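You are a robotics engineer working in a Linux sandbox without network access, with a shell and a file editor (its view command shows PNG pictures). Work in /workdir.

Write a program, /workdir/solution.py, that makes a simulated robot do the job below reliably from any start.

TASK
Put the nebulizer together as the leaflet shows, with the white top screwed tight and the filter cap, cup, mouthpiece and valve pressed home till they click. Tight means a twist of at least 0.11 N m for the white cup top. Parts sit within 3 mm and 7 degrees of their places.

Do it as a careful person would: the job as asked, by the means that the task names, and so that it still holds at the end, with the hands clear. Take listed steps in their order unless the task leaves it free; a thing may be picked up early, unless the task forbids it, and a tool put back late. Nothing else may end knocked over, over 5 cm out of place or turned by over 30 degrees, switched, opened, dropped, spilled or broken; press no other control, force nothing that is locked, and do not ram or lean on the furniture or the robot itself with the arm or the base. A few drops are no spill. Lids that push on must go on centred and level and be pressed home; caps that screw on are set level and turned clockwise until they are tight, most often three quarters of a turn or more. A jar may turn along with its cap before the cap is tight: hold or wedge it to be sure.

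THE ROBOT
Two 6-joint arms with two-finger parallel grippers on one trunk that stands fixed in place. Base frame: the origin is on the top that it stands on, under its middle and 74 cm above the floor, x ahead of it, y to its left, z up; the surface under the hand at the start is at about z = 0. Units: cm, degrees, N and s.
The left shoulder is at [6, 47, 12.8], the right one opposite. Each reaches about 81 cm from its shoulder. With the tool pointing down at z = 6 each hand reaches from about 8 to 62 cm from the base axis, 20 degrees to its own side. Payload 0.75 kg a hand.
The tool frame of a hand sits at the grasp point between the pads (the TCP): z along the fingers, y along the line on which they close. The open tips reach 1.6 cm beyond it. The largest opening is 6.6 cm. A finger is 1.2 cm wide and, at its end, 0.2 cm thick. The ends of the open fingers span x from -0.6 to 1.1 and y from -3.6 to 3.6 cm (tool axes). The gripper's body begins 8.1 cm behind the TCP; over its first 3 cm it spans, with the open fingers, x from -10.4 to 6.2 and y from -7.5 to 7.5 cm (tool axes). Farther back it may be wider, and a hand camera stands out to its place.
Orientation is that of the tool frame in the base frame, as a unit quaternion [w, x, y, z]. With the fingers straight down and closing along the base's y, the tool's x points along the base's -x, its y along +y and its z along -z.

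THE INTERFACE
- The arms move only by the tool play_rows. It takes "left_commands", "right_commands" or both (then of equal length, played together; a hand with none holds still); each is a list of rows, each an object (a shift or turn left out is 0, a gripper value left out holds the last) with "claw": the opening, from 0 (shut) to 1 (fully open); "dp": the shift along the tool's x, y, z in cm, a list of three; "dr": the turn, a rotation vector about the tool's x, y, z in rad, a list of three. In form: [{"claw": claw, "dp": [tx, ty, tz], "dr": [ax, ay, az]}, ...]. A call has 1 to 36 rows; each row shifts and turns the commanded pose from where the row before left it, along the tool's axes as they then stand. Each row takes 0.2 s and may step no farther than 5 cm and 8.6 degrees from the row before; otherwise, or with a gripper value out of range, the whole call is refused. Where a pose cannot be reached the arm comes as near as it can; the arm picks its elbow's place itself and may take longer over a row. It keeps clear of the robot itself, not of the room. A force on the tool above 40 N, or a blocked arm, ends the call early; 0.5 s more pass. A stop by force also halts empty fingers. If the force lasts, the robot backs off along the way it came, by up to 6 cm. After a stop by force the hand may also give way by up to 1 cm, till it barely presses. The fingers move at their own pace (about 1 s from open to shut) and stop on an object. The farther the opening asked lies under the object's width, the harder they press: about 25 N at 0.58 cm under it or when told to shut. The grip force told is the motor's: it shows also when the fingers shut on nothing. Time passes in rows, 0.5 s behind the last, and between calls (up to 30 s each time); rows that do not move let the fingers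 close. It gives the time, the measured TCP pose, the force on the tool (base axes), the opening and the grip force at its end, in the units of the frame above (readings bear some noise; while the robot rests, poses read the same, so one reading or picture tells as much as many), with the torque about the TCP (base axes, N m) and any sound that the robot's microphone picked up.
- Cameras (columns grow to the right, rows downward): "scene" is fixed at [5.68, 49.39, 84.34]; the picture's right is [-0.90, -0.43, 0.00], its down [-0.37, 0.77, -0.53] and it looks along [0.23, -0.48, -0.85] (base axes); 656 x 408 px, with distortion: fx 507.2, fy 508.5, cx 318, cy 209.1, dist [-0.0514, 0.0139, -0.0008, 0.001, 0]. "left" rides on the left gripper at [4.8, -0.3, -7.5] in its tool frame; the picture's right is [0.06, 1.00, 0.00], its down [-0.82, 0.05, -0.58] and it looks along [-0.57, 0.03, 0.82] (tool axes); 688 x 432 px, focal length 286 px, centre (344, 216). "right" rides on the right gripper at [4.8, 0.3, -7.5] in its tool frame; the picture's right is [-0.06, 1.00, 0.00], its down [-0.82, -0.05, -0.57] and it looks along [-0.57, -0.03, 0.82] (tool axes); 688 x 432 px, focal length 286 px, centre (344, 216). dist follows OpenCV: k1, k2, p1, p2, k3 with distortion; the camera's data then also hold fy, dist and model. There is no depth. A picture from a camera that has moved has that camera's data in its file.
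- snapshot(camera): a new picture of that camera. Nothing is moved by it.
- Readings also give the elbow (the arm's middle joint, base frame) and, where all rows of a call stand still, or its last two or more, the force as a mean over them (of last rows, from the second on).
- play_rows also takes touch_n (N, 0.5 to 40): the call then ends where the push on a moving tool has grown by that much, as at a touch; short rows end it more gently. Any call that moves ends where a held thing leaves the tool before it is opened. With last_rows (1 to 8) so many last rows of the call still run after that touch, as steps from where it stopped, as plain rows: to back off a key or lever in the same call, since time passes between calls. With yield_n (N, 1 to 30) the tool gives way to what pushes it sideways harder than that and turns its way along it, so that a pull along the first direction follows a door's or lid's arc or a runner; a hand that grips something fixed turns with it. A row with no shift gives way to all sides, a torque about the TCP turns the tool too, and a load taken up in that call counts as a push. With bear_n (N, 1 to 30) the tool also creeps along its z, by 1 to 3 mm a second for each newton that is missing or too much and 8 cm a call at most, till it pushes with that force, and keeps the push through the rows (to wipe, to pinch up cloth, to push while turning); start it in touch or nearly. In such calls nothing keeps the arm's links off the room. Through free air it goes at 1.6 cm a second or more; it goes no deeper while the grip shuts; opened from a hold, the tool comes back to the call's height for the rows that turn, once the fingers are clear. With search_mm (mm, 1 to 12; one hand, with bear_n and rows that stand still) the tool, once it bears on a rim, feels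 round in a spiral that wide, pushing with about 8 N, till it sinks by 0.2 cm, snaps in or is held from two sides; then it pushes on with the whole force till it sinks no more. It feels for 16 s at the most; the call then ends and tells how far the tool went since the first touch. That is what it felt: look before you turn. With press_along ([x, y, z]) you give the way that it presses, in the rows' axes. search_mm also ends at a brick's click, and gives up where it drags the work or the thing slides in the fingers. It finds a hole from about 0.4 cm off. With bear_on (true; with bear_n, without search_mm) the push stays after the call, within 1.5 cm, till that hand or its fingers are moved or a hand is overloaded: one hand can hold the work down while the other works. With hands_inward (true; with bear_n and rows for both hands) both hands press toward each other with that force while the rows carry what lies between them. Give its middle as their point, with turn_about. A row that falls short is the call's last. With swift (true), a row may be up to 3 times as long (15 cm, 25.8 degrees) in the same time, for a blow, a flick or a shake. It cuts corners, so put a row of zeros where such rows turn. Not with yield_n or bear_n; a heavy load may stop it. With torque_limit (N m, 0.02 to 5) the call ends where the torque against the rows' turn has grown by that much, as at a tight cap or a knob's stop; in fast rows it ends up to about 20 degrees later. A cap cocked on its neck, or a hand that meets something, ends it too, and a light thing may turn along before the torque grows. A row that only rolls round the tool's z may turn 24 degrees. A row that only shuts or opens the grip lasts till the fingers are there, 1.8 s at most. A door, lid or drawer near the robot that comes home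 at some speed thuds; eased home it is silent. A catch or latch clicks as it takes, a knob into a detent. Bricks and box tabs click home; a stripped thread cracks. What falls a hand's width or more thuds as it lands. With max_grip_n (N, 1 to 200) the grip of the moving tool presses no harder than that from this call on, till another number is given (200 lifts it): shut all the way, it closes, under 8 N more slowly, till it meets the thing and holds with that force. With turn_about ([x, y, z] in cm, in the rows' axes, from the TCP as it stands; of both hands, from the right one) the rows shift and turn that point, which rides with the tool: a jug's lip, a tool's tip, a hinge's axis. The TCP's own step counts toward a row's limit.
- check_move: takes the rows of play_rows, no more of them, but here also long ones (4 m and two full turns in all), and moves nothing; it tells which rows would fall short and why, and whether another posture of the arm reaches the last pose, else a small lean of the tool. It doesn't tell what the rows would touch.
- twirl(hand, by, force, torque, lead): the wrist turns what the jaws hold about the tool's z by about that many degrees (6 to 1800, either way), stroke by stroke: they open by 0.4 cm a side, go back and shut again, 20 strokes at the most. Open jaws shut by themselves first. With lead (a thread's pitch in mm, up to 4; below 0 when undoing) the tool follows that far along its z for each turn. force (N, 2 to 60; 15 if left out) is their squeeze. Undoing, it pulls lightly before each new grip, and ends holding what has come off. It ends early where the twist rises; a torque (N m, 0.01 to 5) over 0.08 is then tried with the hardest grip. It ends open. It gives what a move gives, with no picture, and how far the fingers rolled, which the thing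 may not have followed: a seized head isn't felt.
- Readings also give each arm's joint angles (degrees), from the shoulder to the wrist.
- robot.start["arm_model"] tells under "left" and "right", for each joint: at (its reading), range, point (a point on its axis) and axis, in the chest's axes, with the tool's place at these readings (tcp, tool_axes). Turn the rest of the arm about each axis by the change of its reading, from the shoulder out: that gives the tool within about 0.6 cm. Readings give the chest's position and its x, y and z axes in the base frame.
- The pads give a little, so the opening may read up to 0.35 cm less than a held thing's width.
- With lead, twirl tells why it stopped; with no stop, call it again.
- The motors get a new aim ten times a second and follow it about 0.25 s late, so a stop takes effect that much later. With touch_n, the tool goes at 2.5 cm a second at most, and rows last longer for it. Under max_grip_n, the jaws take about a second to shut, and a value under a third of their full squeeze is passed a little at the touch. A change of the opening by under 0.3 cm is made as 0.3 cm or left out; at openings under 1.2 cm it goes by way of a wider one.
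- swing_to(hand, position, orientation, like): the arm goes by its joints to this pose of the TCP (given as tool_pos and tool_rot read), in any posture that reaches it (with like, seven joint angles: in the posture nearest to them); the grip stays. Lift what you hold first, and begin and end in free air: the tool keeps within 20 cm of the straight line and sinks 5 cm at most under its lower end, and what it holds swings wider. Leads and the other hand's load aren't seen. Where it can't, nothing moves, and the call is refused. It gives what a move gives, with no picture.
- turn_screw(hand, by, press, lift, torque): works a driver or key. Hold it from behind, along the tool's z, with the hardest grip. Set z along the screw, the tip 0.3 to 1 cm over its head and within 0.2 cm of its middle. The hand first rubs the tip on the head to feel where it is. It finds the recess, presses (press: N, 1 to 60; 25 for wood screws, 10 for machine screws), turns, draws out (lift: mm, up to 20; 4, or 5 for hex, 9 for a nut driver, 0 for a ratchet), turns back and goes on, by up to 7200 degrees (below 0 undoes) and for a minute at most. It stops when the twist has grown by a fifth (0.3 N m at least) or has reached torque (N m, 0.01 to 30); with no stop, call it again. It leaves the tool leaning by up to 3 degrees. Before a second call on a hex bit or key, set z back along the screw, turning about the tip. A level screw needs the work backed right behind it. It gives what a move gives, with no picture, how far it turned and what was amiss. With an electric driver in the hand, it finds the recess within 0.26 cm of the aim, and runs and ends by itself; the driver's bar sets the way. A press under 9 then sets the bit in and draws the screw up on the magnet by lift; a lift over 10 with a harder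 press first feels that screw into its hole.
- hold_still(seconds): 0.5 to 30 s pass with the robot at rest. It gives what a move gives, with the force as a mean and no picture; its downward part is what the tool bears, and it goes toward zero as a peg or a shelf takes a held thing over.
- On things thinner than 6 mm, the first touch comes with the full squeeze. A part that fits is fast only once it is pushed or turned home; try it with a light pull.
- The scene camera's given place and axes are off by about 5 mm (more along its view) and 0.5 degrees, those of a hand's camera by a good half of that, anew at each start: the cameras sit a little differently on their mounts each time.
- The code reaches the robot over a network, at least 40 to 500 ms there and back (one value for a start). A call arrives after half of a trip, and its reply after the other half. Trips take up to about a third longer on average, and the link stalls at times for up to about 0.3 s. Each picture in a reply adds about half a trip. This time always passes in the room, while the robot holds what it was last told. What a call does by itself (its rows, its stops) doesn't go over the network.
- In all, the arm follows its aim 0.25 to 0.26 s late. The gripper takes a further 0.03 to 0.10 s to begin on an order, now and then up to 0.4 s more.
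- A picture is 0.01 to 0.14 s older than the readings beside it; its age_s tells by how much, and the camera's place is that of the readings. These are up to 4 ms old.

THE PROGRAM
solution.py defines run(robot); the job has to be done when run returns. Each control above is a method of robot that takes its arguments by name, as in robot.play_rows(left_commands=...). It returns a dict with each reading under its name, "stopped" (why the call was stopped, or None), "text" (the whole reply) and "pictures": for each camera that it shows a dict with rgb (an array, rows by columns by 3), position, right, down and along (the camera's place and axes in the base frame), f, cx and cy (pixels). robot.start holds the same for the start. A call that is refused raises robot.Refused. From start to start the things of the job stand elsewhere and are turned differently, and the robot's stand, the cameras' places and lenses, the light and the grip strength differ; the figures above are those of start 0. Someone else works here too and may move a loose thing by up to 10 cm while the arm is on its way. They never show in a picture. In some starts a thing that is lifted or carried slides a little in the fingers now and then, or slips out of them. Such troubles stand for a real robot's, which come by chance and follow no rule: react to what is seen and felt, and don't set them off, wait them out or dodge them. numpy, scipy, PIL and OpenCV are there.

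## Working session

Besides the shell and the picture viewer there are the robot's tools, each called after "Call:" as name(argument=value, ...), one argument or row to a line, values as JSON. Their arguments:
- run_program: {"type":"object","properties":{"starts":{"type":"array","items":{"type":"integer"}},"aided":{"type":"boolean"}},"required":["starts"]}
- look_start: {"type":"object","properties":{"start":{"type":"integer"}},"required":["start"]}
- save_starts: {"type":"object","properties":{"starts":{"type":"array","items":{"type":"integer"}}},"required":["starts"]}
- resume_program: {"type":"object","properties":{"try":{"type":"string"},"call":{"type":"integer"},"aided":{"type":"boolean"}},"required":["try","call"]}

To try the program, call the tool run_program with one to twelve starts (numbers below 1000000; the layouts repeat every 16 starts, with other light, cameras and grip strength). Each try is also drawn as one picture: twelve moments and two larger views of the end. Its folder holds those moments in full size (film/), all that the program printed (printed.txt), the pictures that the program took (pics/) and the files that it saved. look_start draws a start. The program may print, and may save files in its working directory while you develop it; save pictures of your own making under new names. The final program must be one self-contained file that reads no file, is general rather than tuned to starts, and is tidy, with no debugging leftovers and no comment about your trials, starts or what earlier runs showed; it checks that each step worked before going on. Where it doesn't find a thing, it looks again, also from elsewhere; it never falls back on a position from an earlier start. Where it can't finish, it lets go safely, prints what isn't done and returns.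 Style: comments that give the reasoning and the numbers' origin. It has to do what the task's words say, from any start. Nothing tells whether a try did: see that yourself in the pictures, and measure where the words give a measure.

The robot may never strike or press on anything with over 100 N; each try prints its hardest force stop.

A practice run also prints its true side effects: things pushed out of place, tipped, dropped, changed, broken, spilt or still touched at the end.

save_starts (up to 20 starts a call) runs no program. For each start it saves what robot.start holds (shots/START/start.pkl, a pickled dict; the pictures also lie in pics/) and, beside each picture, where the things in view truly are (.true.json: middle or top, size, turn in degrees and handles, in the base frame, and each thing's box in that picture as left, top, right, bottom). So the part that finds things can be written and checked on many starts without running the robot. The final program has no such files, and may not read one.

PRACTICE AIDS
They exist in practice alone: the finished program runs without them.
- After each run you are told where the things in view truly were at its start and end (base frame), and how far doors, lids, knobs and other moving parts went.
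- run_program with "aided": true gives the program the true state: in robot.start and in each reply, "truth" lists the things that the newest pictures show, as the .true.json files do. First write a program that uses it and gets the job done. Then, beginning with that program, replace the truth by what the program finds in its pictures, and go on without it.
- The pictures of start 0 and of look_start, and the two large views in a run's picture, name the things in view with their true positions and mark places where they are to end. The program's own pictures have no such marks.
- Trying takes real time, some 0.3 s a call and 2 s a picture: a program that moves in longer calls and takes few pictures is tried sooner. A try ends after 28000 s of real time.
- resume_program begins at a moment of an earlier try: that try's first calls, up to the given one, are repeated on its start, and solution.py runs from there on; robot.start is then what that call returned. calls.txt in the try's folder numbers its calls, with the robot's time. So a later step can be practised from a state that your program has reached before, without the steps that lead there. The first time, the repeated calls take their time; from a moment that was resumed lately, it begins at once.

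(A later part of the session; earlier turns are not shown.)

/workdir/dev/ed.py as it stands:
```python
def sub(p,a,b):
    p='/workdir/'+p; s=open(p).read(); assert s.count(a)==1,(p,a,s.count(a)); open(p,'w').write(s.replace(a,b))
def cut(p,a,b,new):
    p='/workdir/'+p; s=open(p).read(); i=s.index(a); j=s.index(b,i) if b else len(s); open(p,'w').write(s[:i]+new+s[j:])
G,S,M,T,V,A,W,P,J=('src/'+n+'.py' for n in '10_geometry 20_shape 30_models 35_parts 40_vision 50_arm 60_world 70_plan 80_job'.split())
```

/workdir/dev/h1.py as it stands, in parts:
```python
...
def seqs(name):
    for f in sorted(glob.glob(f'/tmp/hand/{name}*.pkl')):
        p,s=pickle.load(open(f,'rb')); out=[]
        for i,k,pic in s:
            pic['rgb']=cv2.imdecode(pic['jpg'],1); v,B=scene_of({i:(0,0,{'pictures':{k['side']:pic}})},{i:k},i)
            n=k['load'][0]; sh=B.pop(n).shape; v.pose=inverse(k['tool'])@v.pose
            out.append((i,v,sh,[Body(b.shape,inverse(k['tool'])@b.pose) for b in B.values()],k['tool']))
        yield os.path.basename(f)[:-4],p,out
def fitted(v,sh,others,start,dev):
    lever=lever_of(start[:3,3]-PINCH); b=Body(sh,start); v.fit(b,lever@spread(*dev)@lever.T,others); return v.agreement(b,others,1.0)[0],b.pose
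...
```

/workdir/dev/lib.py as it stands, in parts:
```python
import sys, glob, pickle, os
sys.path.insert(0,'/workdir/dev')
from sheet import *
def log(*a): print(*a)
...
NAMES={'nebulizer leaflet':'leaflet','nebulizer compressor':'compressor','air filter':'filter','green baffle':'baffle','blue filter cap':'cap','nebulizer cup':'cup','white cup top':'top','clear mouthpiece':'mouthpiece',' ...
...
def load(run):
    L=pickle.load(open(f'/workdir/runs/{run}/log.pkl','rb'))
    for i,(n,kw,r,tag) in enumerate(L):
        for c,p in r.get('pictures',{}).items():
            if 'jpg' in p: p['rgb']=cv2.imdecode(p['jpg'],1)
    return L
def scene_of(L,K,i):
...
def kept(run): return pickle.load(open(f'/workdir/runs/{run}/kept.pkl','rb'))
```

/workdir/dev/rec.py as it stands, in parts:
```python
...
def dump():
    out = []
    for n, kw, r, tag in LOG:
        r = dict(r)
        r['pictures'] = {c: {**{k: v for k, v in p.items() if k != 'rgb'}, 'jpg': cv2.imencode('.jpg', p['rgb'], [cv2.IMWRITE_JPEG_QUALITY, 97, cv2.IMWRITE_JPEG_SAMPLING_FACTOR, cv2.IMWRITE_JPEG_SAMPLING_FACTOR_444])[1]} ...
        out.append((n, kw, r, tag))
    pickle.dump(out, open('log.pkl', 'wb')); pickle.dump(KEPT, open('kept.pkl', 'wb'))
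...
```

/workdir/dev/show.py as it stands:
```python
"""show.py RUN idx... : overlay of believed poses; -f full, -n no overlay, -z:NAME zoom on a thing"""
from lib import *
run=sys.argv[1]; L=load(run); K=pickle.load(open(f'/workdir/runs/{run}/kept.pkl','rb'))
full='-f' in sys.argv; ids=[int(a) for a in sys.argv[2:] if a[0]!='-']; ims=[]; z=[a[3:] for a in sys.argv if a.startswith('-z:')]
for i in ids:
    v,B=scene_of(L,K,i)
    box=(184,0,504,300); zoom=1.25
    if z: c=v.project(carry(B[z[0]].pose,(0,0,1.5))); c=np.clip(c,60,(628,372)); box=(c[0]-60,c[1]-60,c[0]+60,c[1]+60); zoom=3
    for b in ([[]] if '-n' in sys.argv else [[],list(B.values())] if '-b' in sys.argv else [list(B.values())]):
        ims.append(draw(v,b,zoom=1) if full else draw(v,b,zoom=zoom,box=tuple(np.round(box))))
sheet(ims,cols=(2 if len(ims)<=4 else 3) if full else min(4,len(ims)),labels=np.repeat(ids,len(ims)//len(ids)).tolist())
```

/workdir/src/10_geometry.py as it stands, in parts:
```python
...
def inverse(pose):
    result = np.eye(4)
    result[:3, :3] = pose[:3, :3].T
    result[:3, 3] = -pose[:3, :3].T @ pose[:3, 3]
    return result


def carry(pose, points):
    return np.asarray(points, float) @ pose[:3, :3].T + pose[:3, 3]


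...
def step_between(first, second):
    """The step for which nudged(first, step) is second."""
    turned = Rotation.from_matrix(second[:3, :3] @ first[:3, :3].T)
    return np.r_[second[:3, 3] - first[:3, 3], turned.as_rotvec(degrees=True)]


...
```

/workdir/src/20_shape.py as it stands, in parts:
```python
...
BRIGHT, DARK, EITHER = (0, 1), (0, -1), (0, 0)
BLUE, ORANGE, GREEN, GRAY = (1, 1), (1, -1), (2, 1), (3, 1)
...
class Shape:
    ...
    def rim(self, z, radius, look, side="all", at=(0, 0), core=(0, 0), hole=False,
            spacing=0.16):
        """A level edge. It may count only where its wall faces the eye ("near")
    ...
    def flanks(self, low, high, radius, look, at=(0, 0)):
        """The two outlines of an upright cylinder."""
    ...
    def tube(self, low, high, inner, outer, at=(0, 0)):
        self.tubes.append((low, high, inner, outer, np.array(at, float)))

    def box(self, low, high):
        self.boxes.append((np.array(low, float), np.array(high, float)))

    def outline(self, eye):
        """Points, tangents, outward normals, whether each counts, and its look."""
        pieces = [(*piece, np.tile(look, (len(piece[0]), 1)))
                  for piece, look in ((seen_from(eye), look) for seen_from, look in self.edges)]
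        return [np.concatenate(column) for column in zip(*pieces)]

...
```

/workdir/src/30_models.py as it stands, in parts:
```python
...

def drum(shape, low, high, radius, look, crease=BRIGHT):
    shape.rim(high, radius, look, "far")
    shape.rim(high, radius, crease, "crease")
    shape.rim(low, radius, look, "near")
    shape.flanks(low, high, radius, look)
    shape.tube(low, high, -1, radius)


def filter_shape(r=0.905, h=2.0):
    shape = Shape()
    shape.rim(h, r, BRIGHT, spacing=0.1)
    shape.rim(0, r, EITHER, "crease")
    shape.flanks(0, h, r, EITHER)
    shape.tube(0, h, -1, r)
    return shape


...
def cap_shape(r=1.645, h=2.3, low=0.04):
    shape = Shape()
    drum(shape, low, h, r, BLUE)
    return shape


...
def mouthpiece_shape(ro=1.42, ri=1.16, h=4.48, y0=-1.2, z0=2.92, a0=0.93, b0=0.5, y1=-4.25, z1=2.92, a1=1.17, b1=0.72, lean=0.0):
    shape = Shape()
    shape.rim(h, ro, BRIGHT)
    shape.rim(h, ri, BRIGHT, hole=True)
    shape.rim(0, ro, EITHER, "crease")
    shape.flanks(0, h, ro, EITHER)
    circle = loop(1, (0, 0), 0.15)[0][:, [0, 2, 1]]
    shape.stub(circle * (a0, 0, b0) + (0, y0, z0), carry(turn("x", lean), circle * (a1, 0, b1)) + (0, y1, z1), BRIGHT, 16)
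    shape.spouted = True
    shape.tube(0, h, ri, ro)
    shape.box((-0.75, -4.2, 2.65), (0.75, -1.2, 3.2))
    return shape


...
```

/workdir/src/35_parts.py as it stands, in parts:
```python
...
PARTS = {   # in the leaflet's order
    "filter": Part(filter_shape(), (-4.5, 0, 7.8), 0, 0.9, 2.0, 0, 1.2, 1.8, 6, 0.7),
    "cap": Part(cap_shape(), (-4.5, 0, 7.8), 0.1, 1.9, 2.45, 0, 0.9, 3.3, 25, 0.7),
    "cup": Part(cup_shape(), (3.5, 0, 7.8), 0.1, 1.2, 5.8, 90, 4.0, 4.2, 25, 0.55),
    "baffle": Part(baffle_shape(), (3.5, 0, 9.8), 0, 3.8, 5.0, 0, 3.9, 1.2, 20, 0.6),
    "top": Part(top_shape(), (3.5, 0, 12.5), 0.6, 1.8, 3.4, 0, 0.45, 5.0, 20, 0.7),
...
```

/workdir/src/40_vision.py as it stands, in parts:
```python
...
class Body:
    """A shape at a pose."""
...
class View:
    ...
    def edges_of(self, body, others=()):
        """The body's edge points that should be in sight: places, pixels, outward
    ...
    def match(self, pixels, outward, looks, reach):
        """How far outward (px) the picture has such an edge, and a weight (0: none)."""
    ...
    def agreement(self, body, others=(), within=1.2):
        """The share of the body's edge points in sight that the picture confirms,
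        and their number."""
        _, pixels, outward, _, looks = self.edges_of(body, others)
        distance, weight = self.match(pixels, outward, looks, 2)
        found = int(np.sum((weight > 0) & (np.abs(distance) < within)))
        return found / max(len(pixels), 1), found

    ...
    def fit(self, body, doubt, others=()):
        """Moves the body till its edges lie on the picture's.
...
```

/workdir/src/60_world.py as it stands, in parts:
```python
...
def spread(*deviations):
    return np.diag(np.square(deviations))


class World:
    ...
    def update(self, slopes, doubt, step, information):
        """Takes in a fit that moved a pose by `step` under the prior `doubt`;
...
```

View /tmp/a.png

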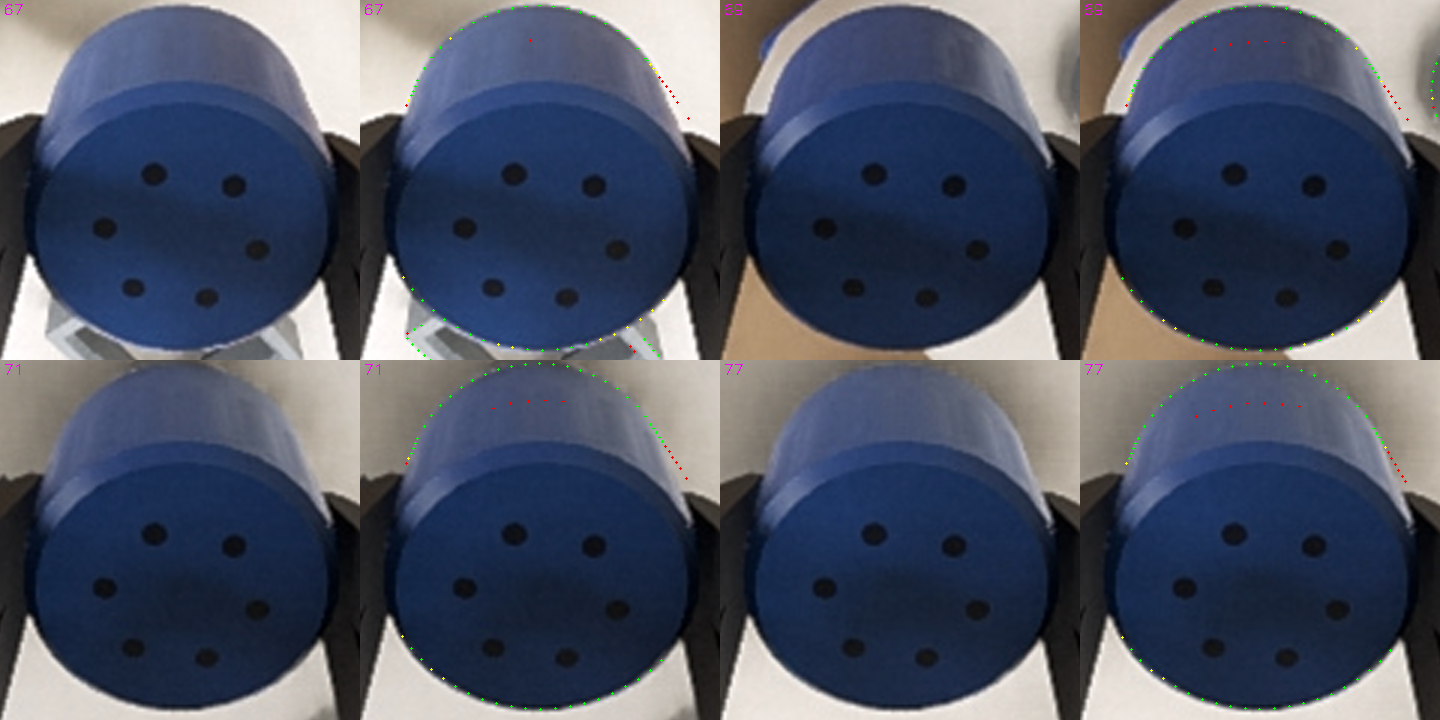

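```bash
cd /workdir && cat > dev/h2.py <<'EOF'
"""h2.py name runs...: believed vs true height/tilt of the held part"""
from lib import *
name=sys.argv[1]
for run in sys.argv[2:]:
    L=pickle.load(open(f'/workdir/runs/{run}/log.pkl','rb')); K=kept(run); out=[]
    for i in sorted(K):
        k=K[i]
        if k['load'] and k['load'][0]==name:
            t=[t for t in L[i][2].get('truth',[]) if NAMES.get(t['name'])==name]
            tip=carry(k['tool'],(0.3,0,1.6))[2]
            if t: out.append(f"{i}: tip {tip:.2f} above foot {tip-np.mean(t[0]['foot_top_z'])+PARTS[name].height/2:.2f} (bel {tip-(k['tool']@k['load'][1])[2,3]:.2f}) t{t[0]['tilt']}")
    print(run,' | '.join(out[:2]+out[6:8]))
EOF
python3 dev/h2.py filter 009_start1 009_start5 009_start6 009_start11 010_start0 010_start1 010_start6 010_start11;  python3 dev/h2.py cap 009_start1 009_start5 009_start11 010_start0 010_start1 010_start6; python3 dev/h2.py mouthpiece 009_start5 009_start11 010_start1 010_start6; grep -h "shut" runs/010*/log.txt | awk '$3<2 && $4<10'
```

```text
009_start1 30: tip 4.44 above foot 1.09 (bel 1.19) t1 | 32: tip 12.60 above foot 1.10 (bel 1.20) t2 | 42: tip 10.09 above foot 1.14 (bel 1.21) t2 | 49: tip 8.81 above foot 1.01 (bel 1.17) t0
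009_start5 30: tip 4.30 above foot 1.20 (bel 1.32) t1 | 32: tip 12.52 above foot 1.22 (bel 1.33) t0 | 42: tip 10.33 above foot 1.23 (bel 1.34) t1 | 52: tip 8.79 above foot 0.99 (bel 1.31) t0
009_start6 38: tip 4.53 above foot 1.13 (bel 1.18) t0 | 40: tip 12.64 above foot 1.09 (bel 1.20) t1 | 50: tip 10.16 above foot 1.06 (bel 1.20) t1 | 57: tip 8.95 above foot 1.10 (bel 1.84) t2
009_start11 30: tip 4.81 above foot 1.21 (bel 1.24) t0 | 32: tip 12.21 above foot 1.21 (bel 1.24) t0 | 42: tip 10.26 above foot 1.16 (bel 1.24) t0 | 50: tip 8.76 above foot 0.96 (bel 1.16) t0
010_start0 30: tip 4.40 above foot 1.00 (bel 1.05) t0 | 32: tip 11.96 above foot 1.26 (bel 1.13) t1 | 42: tip 10.25 above foot 1.20 (bel 1.17) t3 | 49: tip 9.01 above foot 1.21 (bel 1.16) t0
010_start1 30: tip 4.17 above foot 0.87 (bel 0.98) t0 | 32: tip 12.39 above foot 0.89 (bel 0.98) t0 | 42: tip 10.21 above foot 0.91 (bel 0.98) t0 | 48: tip 8.79 above foot 0.89 (bel 0.98) t0
010_start6 39: tip 4.34 above foot 1.04 (bel 1.11) t0 | 41: tip 13.18 above foot 0.98 (bel 1.11) t1 | 51: tip 10.02 above foot 1.02 (bel 1.01) t14 | 57: tip 9.12 above foot 0.97 (bel 0.98) t17
010_start11 30: tip 4.44 above foot 0.84 (bel 0.90) t1 | 32: tip 11.68 above foot 1.08 (bel 0.73) t0 | 42: tip 9.73 above foot 1.08 (bel 0.54) t8 | 48: tip 8.83 above foot 0.93 (bel 0.53) t6
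009_start1 65: tip 4.41 above foot 1.08 (bel 1.18) t0 | 67: tip 13.35 above foot 1.12 (bel 1.18) t5 | 77: tip 11.37 above foot 1.14 (bel 1.17) t6 | 85: tip 9.06 above foot 1.08 (bel 1.17) t5
009_start5 68: tip 4.24 above foot 1.01 (bel 1.05) t1 | 70: tip 13.48 above foot 1.06 (bel 1.03) t5 | 80: tip 11.17 above foot 1.04 (bel 1.03) t1 | 87: tip 8.96 above foot 1.04 (bel 1.04) t0
009_start11 66: tip 4.65 above foot 1.12 (bel 1.13) t0 | 68: tip 13.17 above foot 1.15 (bel 1.15) t0 | 78: tip 11.34 above foot 1.12 (bel 1.16) t0 | 86: tip 9.03 above foot 1.11 (bel 1.16) t1
010_start0 65: tip 4.20 above foot 0.77 (bel 0.84) t1 | 67: tip 13.00 above foot 0.77 (bel 0.62) t1 | 77: tip 10.81 above foot 0.83 (bel 0.65) t8 | 84: tip 8.89 above foot 0.81 (bel 0.66) t8
010_start1 64: tip 3.98 above foot 0.76 (bel 0.78) t0 | 66: tip 13.36 above foot 0.78 (bel 0.78) t0 | 76: tip 10.49 above foot 0.81 (bel 0.60) t8 | 87: tip 8.82 above foot 0.79 (bel 0.61) t6
010_start6 73: tip 4.21 above foot 0.88 (bel 0.86) t0 | 75: tip 13.98 above foot 0.81 (bel 0.86) t2 | 85: tip 11.47 above foot 0.84 (bel 0.87) t4 | 95: tip 9.06 above foot 0.88 (bel 0.87) t5
009_start5 387: tip 5.64 above foot 2.49 (bel 2.50) t1 | 390: tip 20.84 above foot 2.59 (bel 2.80) t1 | 400: tip 18.95 above foot 2.60 (bel 2.78) t1 | 407: tip 17.14 above foot 2.64 (bel 2.77) t2
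009_start11 396: tip 5.78 above foot 2.63 (bel 2.64) t0 | 398: tip 20.62 above foot 2.62 (bel 2.62) t1 | 408: tip 18.85 above foot 2.65 (bel 2.61) t0 | 415: tip 17.46 above foot 2.61 (bel 2.62) t1
010_start1 382: tip 5.69 above foot 2.64 (bel 2.66) t0 | 384: tip 21.27 above foot 2.72 (bel 2.67) t1 | 394: tip 18.83 above foot 2.68 (bel 2.66) t1 | 404: tip 17.50 above foot 2.80 (bel 2.58) t6
010_start6 391: tip 5.60 above foot 4.00 (bel 3.90) t7 | 394: tip 22.03 above foot 3.93 (bel 3.93) t1 | 404: tip 20.23 above foot 3.83 (bel 3.97) t0 | 412: tip 18.26 above foot 3.71 (bel 3.93) t3
[28]    shut 1.42 3.8
[28]    shut 1.33 6.0
[28]    shut 1.38 5.8
[37]    shut 1.33 6.1
```

```bash
cd /workdir && cut -c1-150 runs/010_start1/log.txt | awk '/== fit mouthpiece 0/,/== fit mouthpiece 1/' | grep -v "wide\|look" | tail -28; cat > dev/tr.py <<'EOF'
"""tr.py run a b names: truth at snapshots"""
from lib import *
L=pickle.load(open(f'/workdir/runs/{sys.argv[1]}/log.pkl','rb')); last={}
for i in range(int(sys.argv[2]),min(int(sys.argv[3])+1,len(L))):
    for t in L[i][2].get('truth') or []:
        n=NAMES.get(t['name']); s=(t['centre'],t.get('yaw'),t.get('tilt'),t.get('foot_top_z'))
        if n in sys.argv[4:] and last.get(n)!=s: print(i,n,*s); last[n]=s
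EOF
python3 dev/tr.py 010_start1 380 410 mouthpiece top; python3 dev/tr.py 010_start0 180 400 trayR;  python3 dev/show.py 010_start1 394 404 406 408
```

```text
[378]    miss [ 0.04 -0.02 -0.    0.24  0.   -0.12]
[379]    EST mouthpiece [ 40.56 -23.29   0.37] yaw -98.7 tilt 0.0 rel [-28.22 -13.67   0.37] TRUE [38.7, -22.4, 2.7] yaw -98.0 tilt 0 z [0.4, 4.9]
[380]    shut 2.7 22.2
[382]    track 0.85 [ 0.01  0.01 -0.01 -0.18 -0.27 -0.17] w 2.7 22.8
[384]    track 0.82 [-0.01 -0.    0.01 -0.08 -0.07  0.04] w 2.7 22.9
[386]    track 0.74 [ 0.    0.   -0.   -0.07  0.01 -0.03] w 2.7 22.3
[388]    track 0.76 [ 0.   -0.01 -0.    0.13  0.02 -0.08] w 2.7 22.6
[388]    miss [ 0.07  0.18 -1.23 -1.06  0.07  0.42]
[390]    track 0.77 [ 0.   -0.   -0.    0.    0.02 -0.07] w 2.7 22.3
[390]    miss [-0.02  0.04 -0.47 -0.28  0.09 -0.33]
[392]    track 0.75 [ 0.   -0.   -0.    0.03 -0.02 -0.02] w 2.7 22.6
[392]    miss [-0.03  0.06 -0.21 -0.21  0.03  0.25]
[394]    track 0.73 [-0.   -0.    0.    0.01 -0.04  0.01] w 2.7 22.9
[394]    miss [ 0.02  0.05 -0.09 -0.1  -0.04  0.13]
[395]    in 1.2 [-0.02  0.   -0.13  0.03  0.18 -0.09] [11.2, 22.2, 4.4]
[396]    in 0.6 [0.   0.01 0.34 0.08 0.04 0.07] [9.7, 18.7, 6.5]
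[397]    in 0.0 [-0.04 -0.03  0.85  0.5  -0.52  0.03] [9.5, 18.0, 6.7]
[398]    push [-0.06 -0.06 -0.09] [7.98, 15.97, 6.31] 2.7
[399]    push [-0.09 -0.2  -0.4 ] [6.9, 14.01, 7.37] 2.69
[400]    push [-0.11 -0.24 -0.44] [3.97, 8.24, 6.96] 2.69
[401]    push [-0.12 -0.34 -0.46] [-1.61, -1.22, 4.42] 2.69
[402]    push [-0.13 -0.34 -0.46] [2.75, 6.74, 14.03] 2.69
[404]    track 0.74 [-0.26 -0.    0.08 -1.34 -6.36 -1.64] w 2.69 22.0
[404]    rest [-0.16 -0.53  0.45  5.69 -2.86  2.04]
[408]    EST mouthpiece [34.18 10.59 14.93] yaw -10.2 tilt 6.3 rel [ 3.46 -0.03 14.92] TRUE [33.2, 9.7, 17.0] yaw -10.0 tilt 6 z [14.4, 19.5]
[408]    off mouthpiece [-0.04 -0.03  0.97] 6.3 -87.8
[408] TROUBLE the mouthpiece does not sit right
[410] == fit mouthpiece 1
380 top [33.5, 11.3, 14.2] -24.0 0 [12.5, 15.9]
380 mouthpiece [38.7, -22.4, 2.7] -99.0 0 [0.4, 4.9]
381 mouthpiece [38.7, -22.5, 5.3] -98.0 0 [3.0, 7.6]
383 mouthpiece [29.0, 11.6, 20.8] -13.0 1 [18.5, 23.1]
385 mouthpiece [37.3, 8.3, 20.5] -13.0 1 [18.2, 22.8]
387 mouthpiece [33.2, 10.1, 18.7] -12.0 1 [16.4, 21.0]
389 mouthpiece [33.2, 10.0, 18.8] -13.0 1 [16.5, 21.1]
391 mouthpiece [33.1, 10.0, 18.6] -12.0 1 [16.3, 20.9]
393 mouthpiece [33.2, 10.0, 18.4] -12.0 1 [16.1, 20.7]
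395 mouthpiece [33.2, 9.9, 17.7] -13.0 0 [15.5, 20.0]
396 mouthpiece [33.2, 9.9, 17.6] -13.0 0 [15.3, 19.9]
397 mouthpiece [33.2, 9.9, 17.5] -13.0 0 [15.3, 19.8]
398 mouthpiece [33.2, 9.9, 17.4] -12.0 1 [15.1, 19.7]
399 mouthpiece [33.2, 9.8, 17.1] -11.0 4 [14.6, 19.5]
400 mouthpiece [33.2, 9.8, 17.0] -10.0 5 [14.5, 19.5]
401 mouthpiece [33.2, 9.7, 16.9] -10.0 6 [14.4, 19.5]
405 mouthpiece [33.2, 9.7, 17.0] -10.0 6 [14.4, 19.5]
180 trayR [32.7, -15.1, 1.0] -86.0 0 [0.0, 2.0]
233 trayR [32.7, -15.5, 1.0] -86.0 0 [0.0, 2.0]
```

View /tmp/a.png

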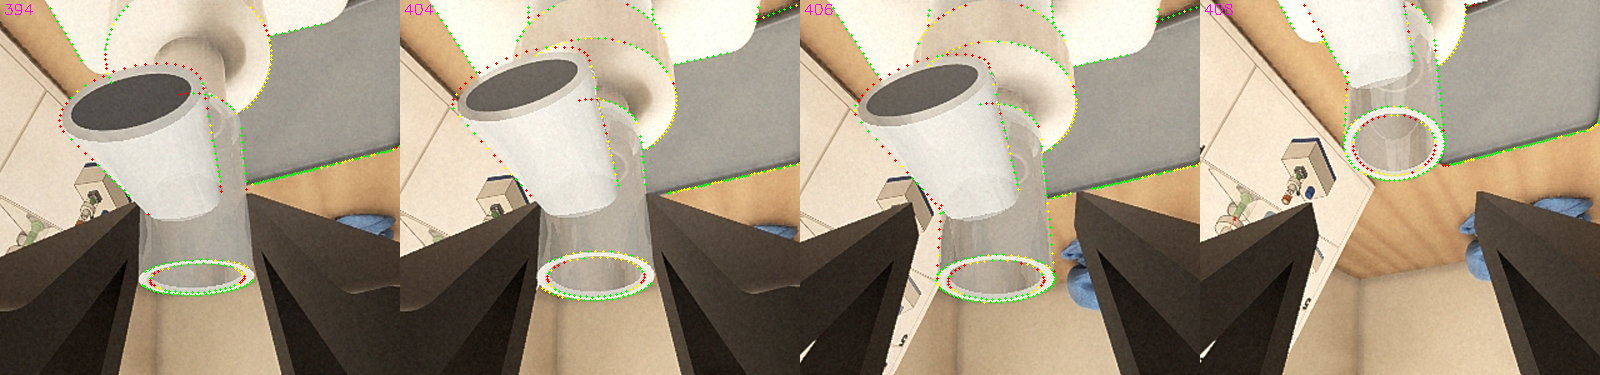

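```bash
cd /workdir && cat > /tmp/e.py <<'EOF'
import sys; sys.path.insert(0,'/workdir/dev')
from ed import *
cut(M,'def drum(','def filter_shape','')
sub(M,'    drum(shape, low, h, r, BLUE)\n','''    shape.rim(h, r, BLUE, "far")
    shape.rim(h, r, EITHER, "crease")
    shape.rim(low, r, BLUE, "near")
    shape.flanks(low, h, r, BLUE)
    shape.tube(low, h, -1, r)
''')
EOF
python3 /tmp/e.py; cat > dev/h3.py <<'EOF'
from h1 import *
for name in sys.argv[1:]:
  for f,p,S in seqs(name):
    line=f[:24].ljust(25)
    for dev in ((0.05,0.03,0.05,0.5,0.7,0.5),(0.06,0.03,0.06,0.7,1.5,0.7)):
        R=[]
        for i,v,sh,o,tool in S[:7]:
            a=fitted(v,sh,o,p,dev); R.append(np.r_[a[0],step_between(p,a[1])])
        R=np.array(R); line+=f' | sh {R[:,0].mean():.2f}/{R[:,0].min():.2f} '+' '.join(f'{k}{R[:,j].mean():+.2f}~{R[:,j].std():.2f}' for k,j in (('x',1),('z',3),('sw',5),('yaw',6)))
    print(line)
EOF
python3 dev/h3.py cap cup baffle top mouthpiece valve
```

```text
cap_009_start11_1         | sh 0.93/0.90 x-0.01~0.00 z-0.00~0.01 sw+0.23~0.06 yaw-0.00~0.00 | sh 0.94/0.92 x-0.01~0.00 z-0.00~0.01 sw+0.33~0.08 yaw-0.00~0.00
cap_009_start1_1          | sh 0.96/0.92 x-0.08~0.00 z-0.04~0.01 sw+0.10~0.08 yaw-0.00~0.00 | sh 0.96/0.93 x-0.08~0.01 z-0.05~0.01 sw+0.13~0.11 yaw-0.00~0.00
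cap_009_start5_1          | sh 0.90/0.78 x+0.02~0.00 z-0.02~0.00 sw+0.19~0.04 yaw+0.00~0.01 | sh 0.91/0.77 x+0.03~0.00 z-0.03~0.01 sw+0.30~0.08 yaw+0.00~0.01
cap_010_start0_1          | sh 0.94/0.89 x-0.00~0.01 z+0.01~0.01 sw+0.24~0.14 yaw+0.00~0.00 | sh 0.94/0.89 x+0.00~0.01 z+0.02~0.01 sw+0.35~0.19 yaw+0.00~0.00
cap_010_start1_1          | sh 0.97/0.92 x+0.03~0.00 z-0.00~0.00 sw+0.01~0.07 yaw+0.00~0.00 | sh 0.97/0.93 x+0.04~0.00 z-0.01~0.00 sw+0.03~0.11 yaw+0.00~0.00
cap_010_start6_1          | sh 0.71/0.58 x-0.02~0.00 z-0.04~0.00 sw+0.04~0.07 yaw-0.02~0.01 | sh 0.75/0.63 x-0.02~0.00 z-0.05~0.00 sw-0.02~0.12 yaw-0.04~0.02
cup_009_start11_2         | sh 0.76/0.71 x-0.15~0.01 z-0.10~0.00 sw+0.03~0.03 yaw-0.00~0.00 | sh 0.79/0.73 x-0.14~0.01 z-0.11~0.00 sw+0.10~0.08 yaw-0.00~0.00
cup_009_start1_2          | sh 0.52/0.43 x+0.01~0.01 z+0.14~0.03 sw-0.54~0.15 yaw+0.00~0.00 | sh 0.57/0.50 x-0.02~0.02 z+0.15~0.02 sw-0.91~0.82 yaw+0.00~0.00
cup_009_start5_2          | sh 0.64/0.31 x-0.11~0.00 z-0.13~0.05 sw+0.19~0.24 yaw+0.00~0.00 | sh 0.67/0.36 x-0.10~0.04 z-0.13~0.05 sw+0.28~0.75 yaw+0.00~0.00
cup_010_start0_2          | sh 0.80/0.76 x-0.01~0.01 z-0.03~0.00 sw+0.17~0.05 yaw+0.00~0.00 | sh 0.81/0.77 x+0.00~0.02 z-0.03~0.00 sw+0.48~0.21 yaw-0.00~0.00
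cup_010_start1_2          | sh 0.80/0.77 x-0.02~0.00 z-0.06~0.00 sw+0.31~0.03 yaw-0.00~0.00 | sh 0.80/0.77 x-0.00~0.01 z-0.05~0.00 sw+0.69~0.16 yaw-0.00~0.00
cup_010_start6_2          | sh 0.78/0.72 x-0.11~0.01 z-0.15~0.00 sw+0.02~0.04 yaw+0.01~0.00 | sh 0.79/0.74 x-0.10~0.01 z-0.16~0.01 sw+0.02~0.04 yaw+0.02~0.00
baffle_009_start11_3      | sh 0.88/0.82 x-0.04~0.01 z+0.01~0.00 sw-0.48~0.09 yaw-0.01~0.01 | sh 0.87/0.84 x-0.05~0.01 z+0.02~0.00 sw-0.71~0.11 yaw-0.02~0.01
baffle_009_start5_3       | sh 0.89/0.85 x-0.09~0.01 z-0.03~0.00 sw-0.37~0.07 yaw+0.00~0.00 | sh 0.89/0.85 x-0.10~0.01 z-0.03~0.00 sw-0.47~0.06 yaw+0.00~0.00
baffle_010_start0_3       | sh 0.76/0.65 x-0.02~0.03 z-0.00~0.02 sw-0.16~0.04 yaw+0.06~0.03 | sh 0.77/0.67 x-0.02~0.03 z-0.00~0.03 sw-0.26~0.09 yaw+0.09~0.05
baffle_010_start1_3       | sh 0.74/0.58 x-0.02~0.01 z-0.04~0.00 sw+0.16~0.04 yaw+0.08~0.07 | sh 0.74/0.60 x-0.01~0.01 z-0.05~0.01 sw+0.26~0.21 yaw+0.10~0.09
baffle_010_start6_3       | sh 0.84/0.79 x-0.10~0.01 z-0.03~0.00 sw-0.40~0.08 yaw-0.01~0.00 | sh 0.83/0.80 x-0.10~0.01 z-0.04~0.00 sw-0.53~0.12 yaw-0.01~0.01
top_009_start11_4         | sh 0.82/0.77 x+0.07~0.00 z+0.01~0.01 sw-0.06~0.03 yaw-0.02~0.00 | sh 0.82/0.77 x+0.07~0.00 z+0.01~0.01 sw-0.05~0.04 yaw-0.03~0.00
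top_009_start5_4          | sh 0.70/0.65 x-0.05~0.01 z-0.03~0.01 sw+0.01~0.15 yaw-0.00~0.00 | sh 0.73/0.67 x-0.05~0.01 z-0.03~0.01 sw-0.01~0.22 yaw-0.00~0.00
top_010_start0_4          | sh 0.88/0.78 x-0.04~0.00 z-0.09~0.00 sw+0.12~0.06 yaw+0.02~0.01 | sh 0.88/0.77 x-0.04~0.00 z-0.09~0.00 sw+0.13~0.07 yaw+0.02~0.01
top_010_start1_4          | sh 0.92/0.91 x+0.00~0.01 z+0.00~0.02 sw+0.32~0.03 yaw-0.03~0.01 | sh 0.92/0.92 x+0.00~0.01 z+0.00~0.02 sw+0.37~0.04 yaw-0.04~0.01
top_010_start6_4          | sh 0.59/0.55 x-0.03~0.00 z-0.10~0.00 sw+0.25~0.07 yaw+0.01~0.00 | sh 0.63/0.60 x-0.02~0.00 z-0.12~0.00 sw+0.42~0.11 yaw+0.01~0.00
mouthpiece_009_start11_5  | sh 0.51/0.39 x+0.01~0.02 z-0.05~0.03 sw+0.01~0.14 yaw-0.21~0.11 | sh 0.53/0.42 x+0.01~0.03 z-0.05~0.05 sw-0.01~0.50 yaw-0.27~0.17
mouthpiece_009_start5_5   | sh 0.44/0.34 x-0.01~0.01 z-0.04~0.03 sw+0.18~0.10 yaw-0.05~0.12 | sh 0.47/0.39 x-0.01~0.02 z-0.04~0.05 sw+0.23~0.21 yaw-0.08~0.18
mouthpiece_010_start1_5   | sh 0.75/0.71 x-0.01~0.00 z-0.01~0.00 sw-0.14~0.02 yaw+0.03~0.05 | sh 0.75/0.71 x-0.02~0.00 z-0.01~0.00 sw-0.17~0.02 yaw+0.05~0.07
mouthpiece_010_start6_5   | sh 0.27/0.24 x+0.02~0.01 z+0.01~0.00 sw-0.07~0.09 yaw+0.00~0.00 | sh 0.28/0.25 x+0.01~0.04 z+0.01~0.00 sw-0.20~0.47 yaw+0.00~0.00
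valve_009_start5_6        | sh 0.99/0.94 x-0.03~0.00 z-0.03~0.00 sw+0.04~0.02 yaw+0.01~0.00 | sh 0.99/0.94 x-0.03~0.00 z-0.04~0.00 sw+0.09~0.05 yaw+0.01~0.00
valve_010_start6_6        | sh 0.98/0.95 x-0.06~0.00 z-0.02~0.00 sw+0.32~0.03 yaw-0.00~0.00 | sh 0.97/0.95 x-0.05~0.00 z-0.02~0.01 sw+0.91~0.15 yaw-0.00~0.00
```

```bash
cd /workdir && cat > dev/m1.py <<'EOF'
from lib import *
D=[]
for run in '009_start5 009_start11 010_start0 010_start1 010_start6 009_start1'.split():
    L=pickle.load(open(f'/workdir/runs/{run}/log.pkl','rb')); K=kept(run)
    for i,k in sorted(K.items()):
        p=k['things'].get('mouthpiece')
        if k['load'] and k['load'][0]=='mouthpiece': p=k['tool']@k['load'][1]
        if p is None or np.linalg.norm(p[:3,3]-k['pose'][:3,3])>19 or (run=='010_start0' and i>233) or (k['load'] and k['load'][0]=='valve'): continue
        D.append((run,i,k,L[i][2]['pictures'][k['side']]))
pickle.dump(D,open('/tmp/mouth.pkl','wb')); print(len(D)); print([(r[4:],i) for r,i,_,_ in D])
EOF
python3 dev/m1.py | cut -c1-1500; python3 dev/show.py 009_start11 393 396 408 -b
```

```text
117
[('start5', 211), ('start5', 218), ('start5', 220), ('start5', 222), ('start5', 224), ('start5', 227), ('start5', 378), ('start5', 380), ('start5', 382), ('start5', 384), ('start5', 387), ('start5', 390), ('start5', 392), ('start5', 394), ('start5', 396), ('start5', 398), ('start5', 400), ('start5', 407), ('start5', 409), ('start5', 411), ('start5', 414), ('start5', 417), ('start5', 419), ('start5', 432), ('start11', 173), ('start11', 206), ('start11', 208), ('start11', 210), ('start11', 212), ('start11', 215), ('start11', 387), ('start11', 389), ('start11', 391), ('start11', 393), ('start11', 396), ('start11', 398), ('start11', 400), ('start11', 402), ('start11', 404), ('start11',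 406), ('start11', 408), ('start11', 415), ('start11', 417), ('start11', 419), ('start11', 422), ('start11', 425), ('start11', 427), ('start11', 443), ('start11', 445), ('start11', 448), ('start11', 450), ('start11', 466), ('start11', 468), ('start11', 471), ('start11', 473), ('start11', 488), ('start11', 490), ('start11', 493), ('start11', 495), ('start11', 511), ('start11', 513), ('start11', 516), ('start11', 518), ('start11', 532), ('start0', 226), ('start0', 228), ('start0', 230), ('start0', 232), ('start1', 210), ('start1', 212), ('start1', 214), ('start1', 216), ('start1', 219), ('start1', 373), ('start1', 375), ('start1', 377), ('start1', 379), ('start1', 382), ('start1', 384), ('start1', 386), ('start1', 388), ('start1', 390), ('start1', 392), ('start1', 394), ('start1', 404), ('start1', 406
```

View /tmp/a.png

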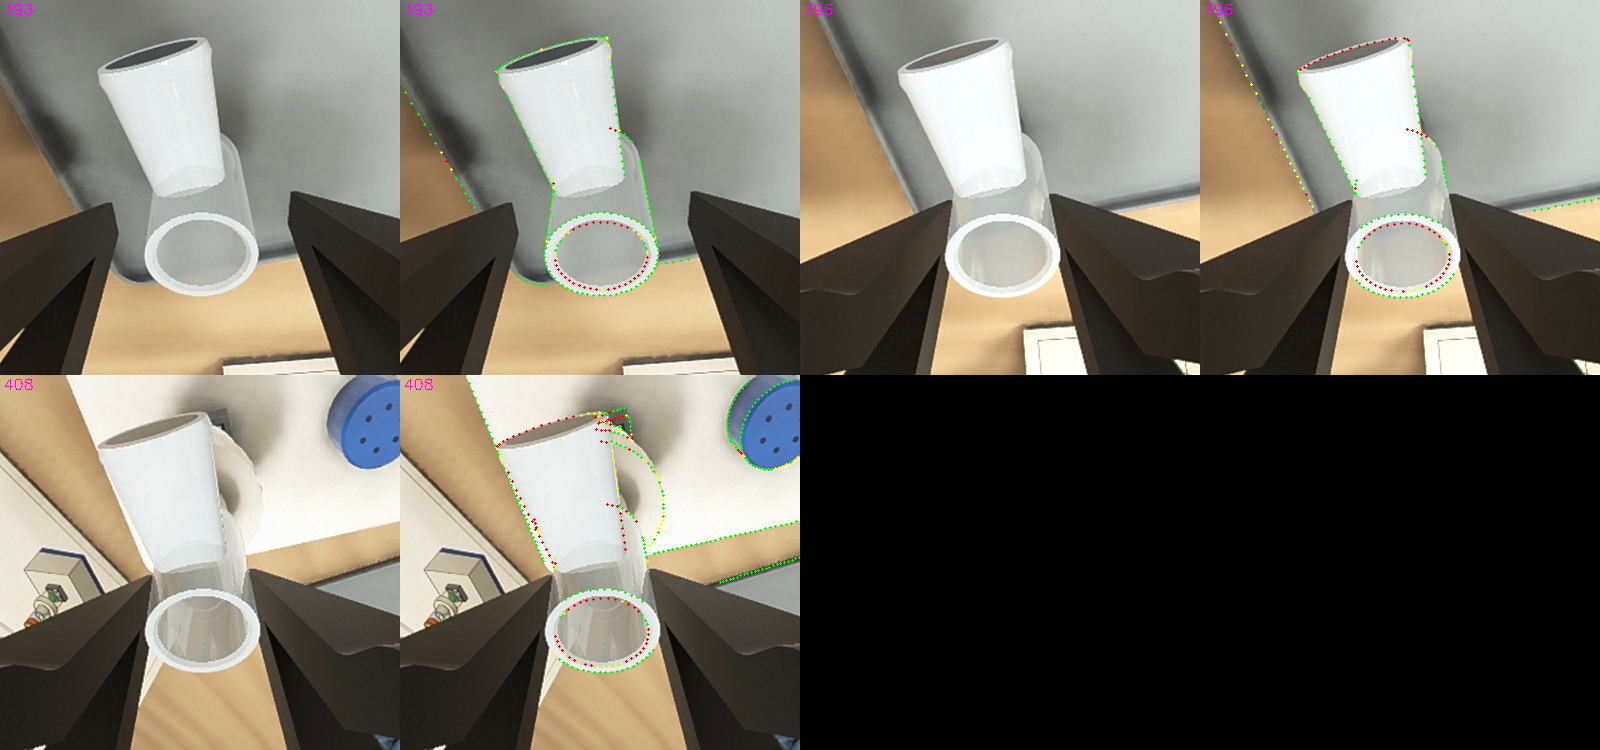

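```bash
cd /workdir && cat > /tmp/e.py <<'EOF'
import sys; sys.path.insert(0,'/workdir/dev')
from ed import *
sub(M,'''    shape.rim(h, ro, BRIGHT)
    shape.rim(h, ri, BRIGHT, hole=True)
    shape.rim(0, ro''','''    shape.rim(h, ro, EITHER)
    shape.rim(h, ri, BRIGHT, hole=True)
    shape.rim(0, ro''')
sub(M,'+ (0, y1, z1), BRIGHT, 16)','+ (0, y1, z1), EITHER, 16)')
sub(M,'shape.box((-0.75, -4.2, 2.65), (0.75, -1.2, 3.2))','shape.box((-0.85, -4.0, 2.7), (0.85, -1.2, 3.1))')
EOF
python3 /tmp/e.py; cat > dev/m2.py <<'EOF'
from lib import *
import inspect
D=pickle.load(open('/tmp/mouth.pkl','rb')); V=[]
for run,i,k,pic in D:
    if run=='009_start11' and i>430: continue
    pic['rgb']=cv2.imdecode(pic['jpg'],1); v,B=scene_of({i:(0,0,{'pictures':{k['side']:pic}})},{i:k},i); b=B.pop('mouthpiece'); V.append((run,i,v,b.pose,list(B.values()),b.pose[2,3]>1))
f=mouthpiece_shape; P={n:p.default for n,p in inspect.signature(f).parameters.items()}; P.update(ri=1.21)
free='ro ri h z0 a0 b0 y1 z1 a1 b1 lean'.split()
for it in range(6):
    sh=f(**P); alt=[f(**{**P,n:P[n]+(0.2 if n=='lean' else 0.005)}) for n in free]; H=np.eye(len(free))*0.005; g=np.zeros(len(free)); S=[]
    for run,i,v,p,o,held in V:
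        dv=np.array((0.15,0.15,0.2,1.5,1.5,2) if held else (0.06,0.06,0.08,0.3,0.3,1.5)); b=Body(sh,p); v.fit(b,spread(*dv),o); S.append(v.agreement(b,o,1.0)[0])
        pts,px,out,gain,looks=v.edges_of(b,o); idx=v.index; d,w=v.match(px,out,looks,4 if it<3 else 2); w=0.4*w/(1+(d/(1.5 if it<3 else 0.7))**2)
        eye=carry(inverse(b.pose),v.pose[:3,3])
        Jd=np.array([np.sum((carry(b.pose,a.outline(eye)[0][idx])-pts)*gain,1) for a in alt]).T; w[np.abs(Jd).max(1)>0.5]=0
        Jp=np.c_[gain,np.radians(np.cross(pts-b.pose[:3,3],gain)),looks[:,1]]*np.r_[dv,0.35]
        A=(Jp.T*w)@Jp+np.eye(7); Bm=(Jp.T*w)@Jd; r=(Jp.T*w)@d-np.r_[step_between(p,b.pose)/dv,0]
        H+=(Jd.T*w)@Jd-Bm.T@np.linalg.solve(A,Bm); g+=(Jd.T*w)@d-Bm.T@np.linalg.solve(A,r)
    st=np.linalg.solve(H,g)
    print(it,'share %.3f min %.2f'%(np.mean(S),np.min(S)),{n:round(P[n],3) for n in free})
    for n,s in zip(free,st): P[n]=float(P[n]+s*(0.2 if n=='lean' else 0.005))
print([(r[4:],i,round(s,2)) for (r,i,*_),s in zip(V,S) if s<0.75])
EOF
python3 dev/m2.py
```

```text
0 share 0.806 min 0.00 {'ro': 1.42, 'ri': 1.21, 'h': 4.48, 'z0': 2.92, 'a0': 0.93, 'b0': 0.5, 'y1': -4.25, 'z1': 2.92, 'a1': 1.17, 'b1': 0.72, 'lean': 0.0}
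1 share 0.805 min 0.00 {'ro': 1.42, 'ri': 1.204, 'h': 4.497, 'z0': 2.938, 'a0': 0.932, 'b0': 0.53, 'y1': -4.233, 'z1': 2.934, 'a1': 1.172, 'b1': 0.718, 'lean': 0.312}
2 share 0.810 min 0.00 {'ro': 1.42, 'ri': 1.201, 'h': 4.493, 'z0': 2.922, 'a0': 0.93, 'b0': 0.551, 'y1': -4.217, 'z1': 2.902, 'a1': 1.181, 'b1': 0.718, 'lean': 1.762}
3 share 0.814 min 0.00 {'ro': 1.419, 'ri': 1.2, 'h': 4.5, 'z0': 2.928, 'a0': 0.931, 'b0': 0.56, 'y1': -4.216, 'z1': 2.927, 'a1': 1.175, 'b1': 0.712, 'lean': 1.798}
4 share 0.821 min 0.00 {'ro': 1.421, 'ri': 1.21, 'h': 4.501, 'z0': 2.915, 'a0': 0.933, 'b0': 0.576, 'y1': -4.217, 'z1': 2.921, 'a1': 1.175, 'b1': 0.701, 'lean': 1.366}
5 share 0.824 min 0.00 {'ro': 1.422, 'ri': 1.214, 'h': 4.501, 'z0': 2.911, 'a0': 0.934, 'b0': 0.583, 'y1': -4.217, 'z1': 2.922, 'a1': 1.174, 'b1': 0.696, 'lean': 1.105}
[('start5', 392, 0.68), ('start5', 419, 0.64), ('start11', 206, 0.0), ('start11', 208, 0.0), ('start11', 210, 0.0), ('start11', 212, 0.0), ('start11', 215, 0.0), ('start11', 400, 0.72), ('start1', 386, 0.73)]
```

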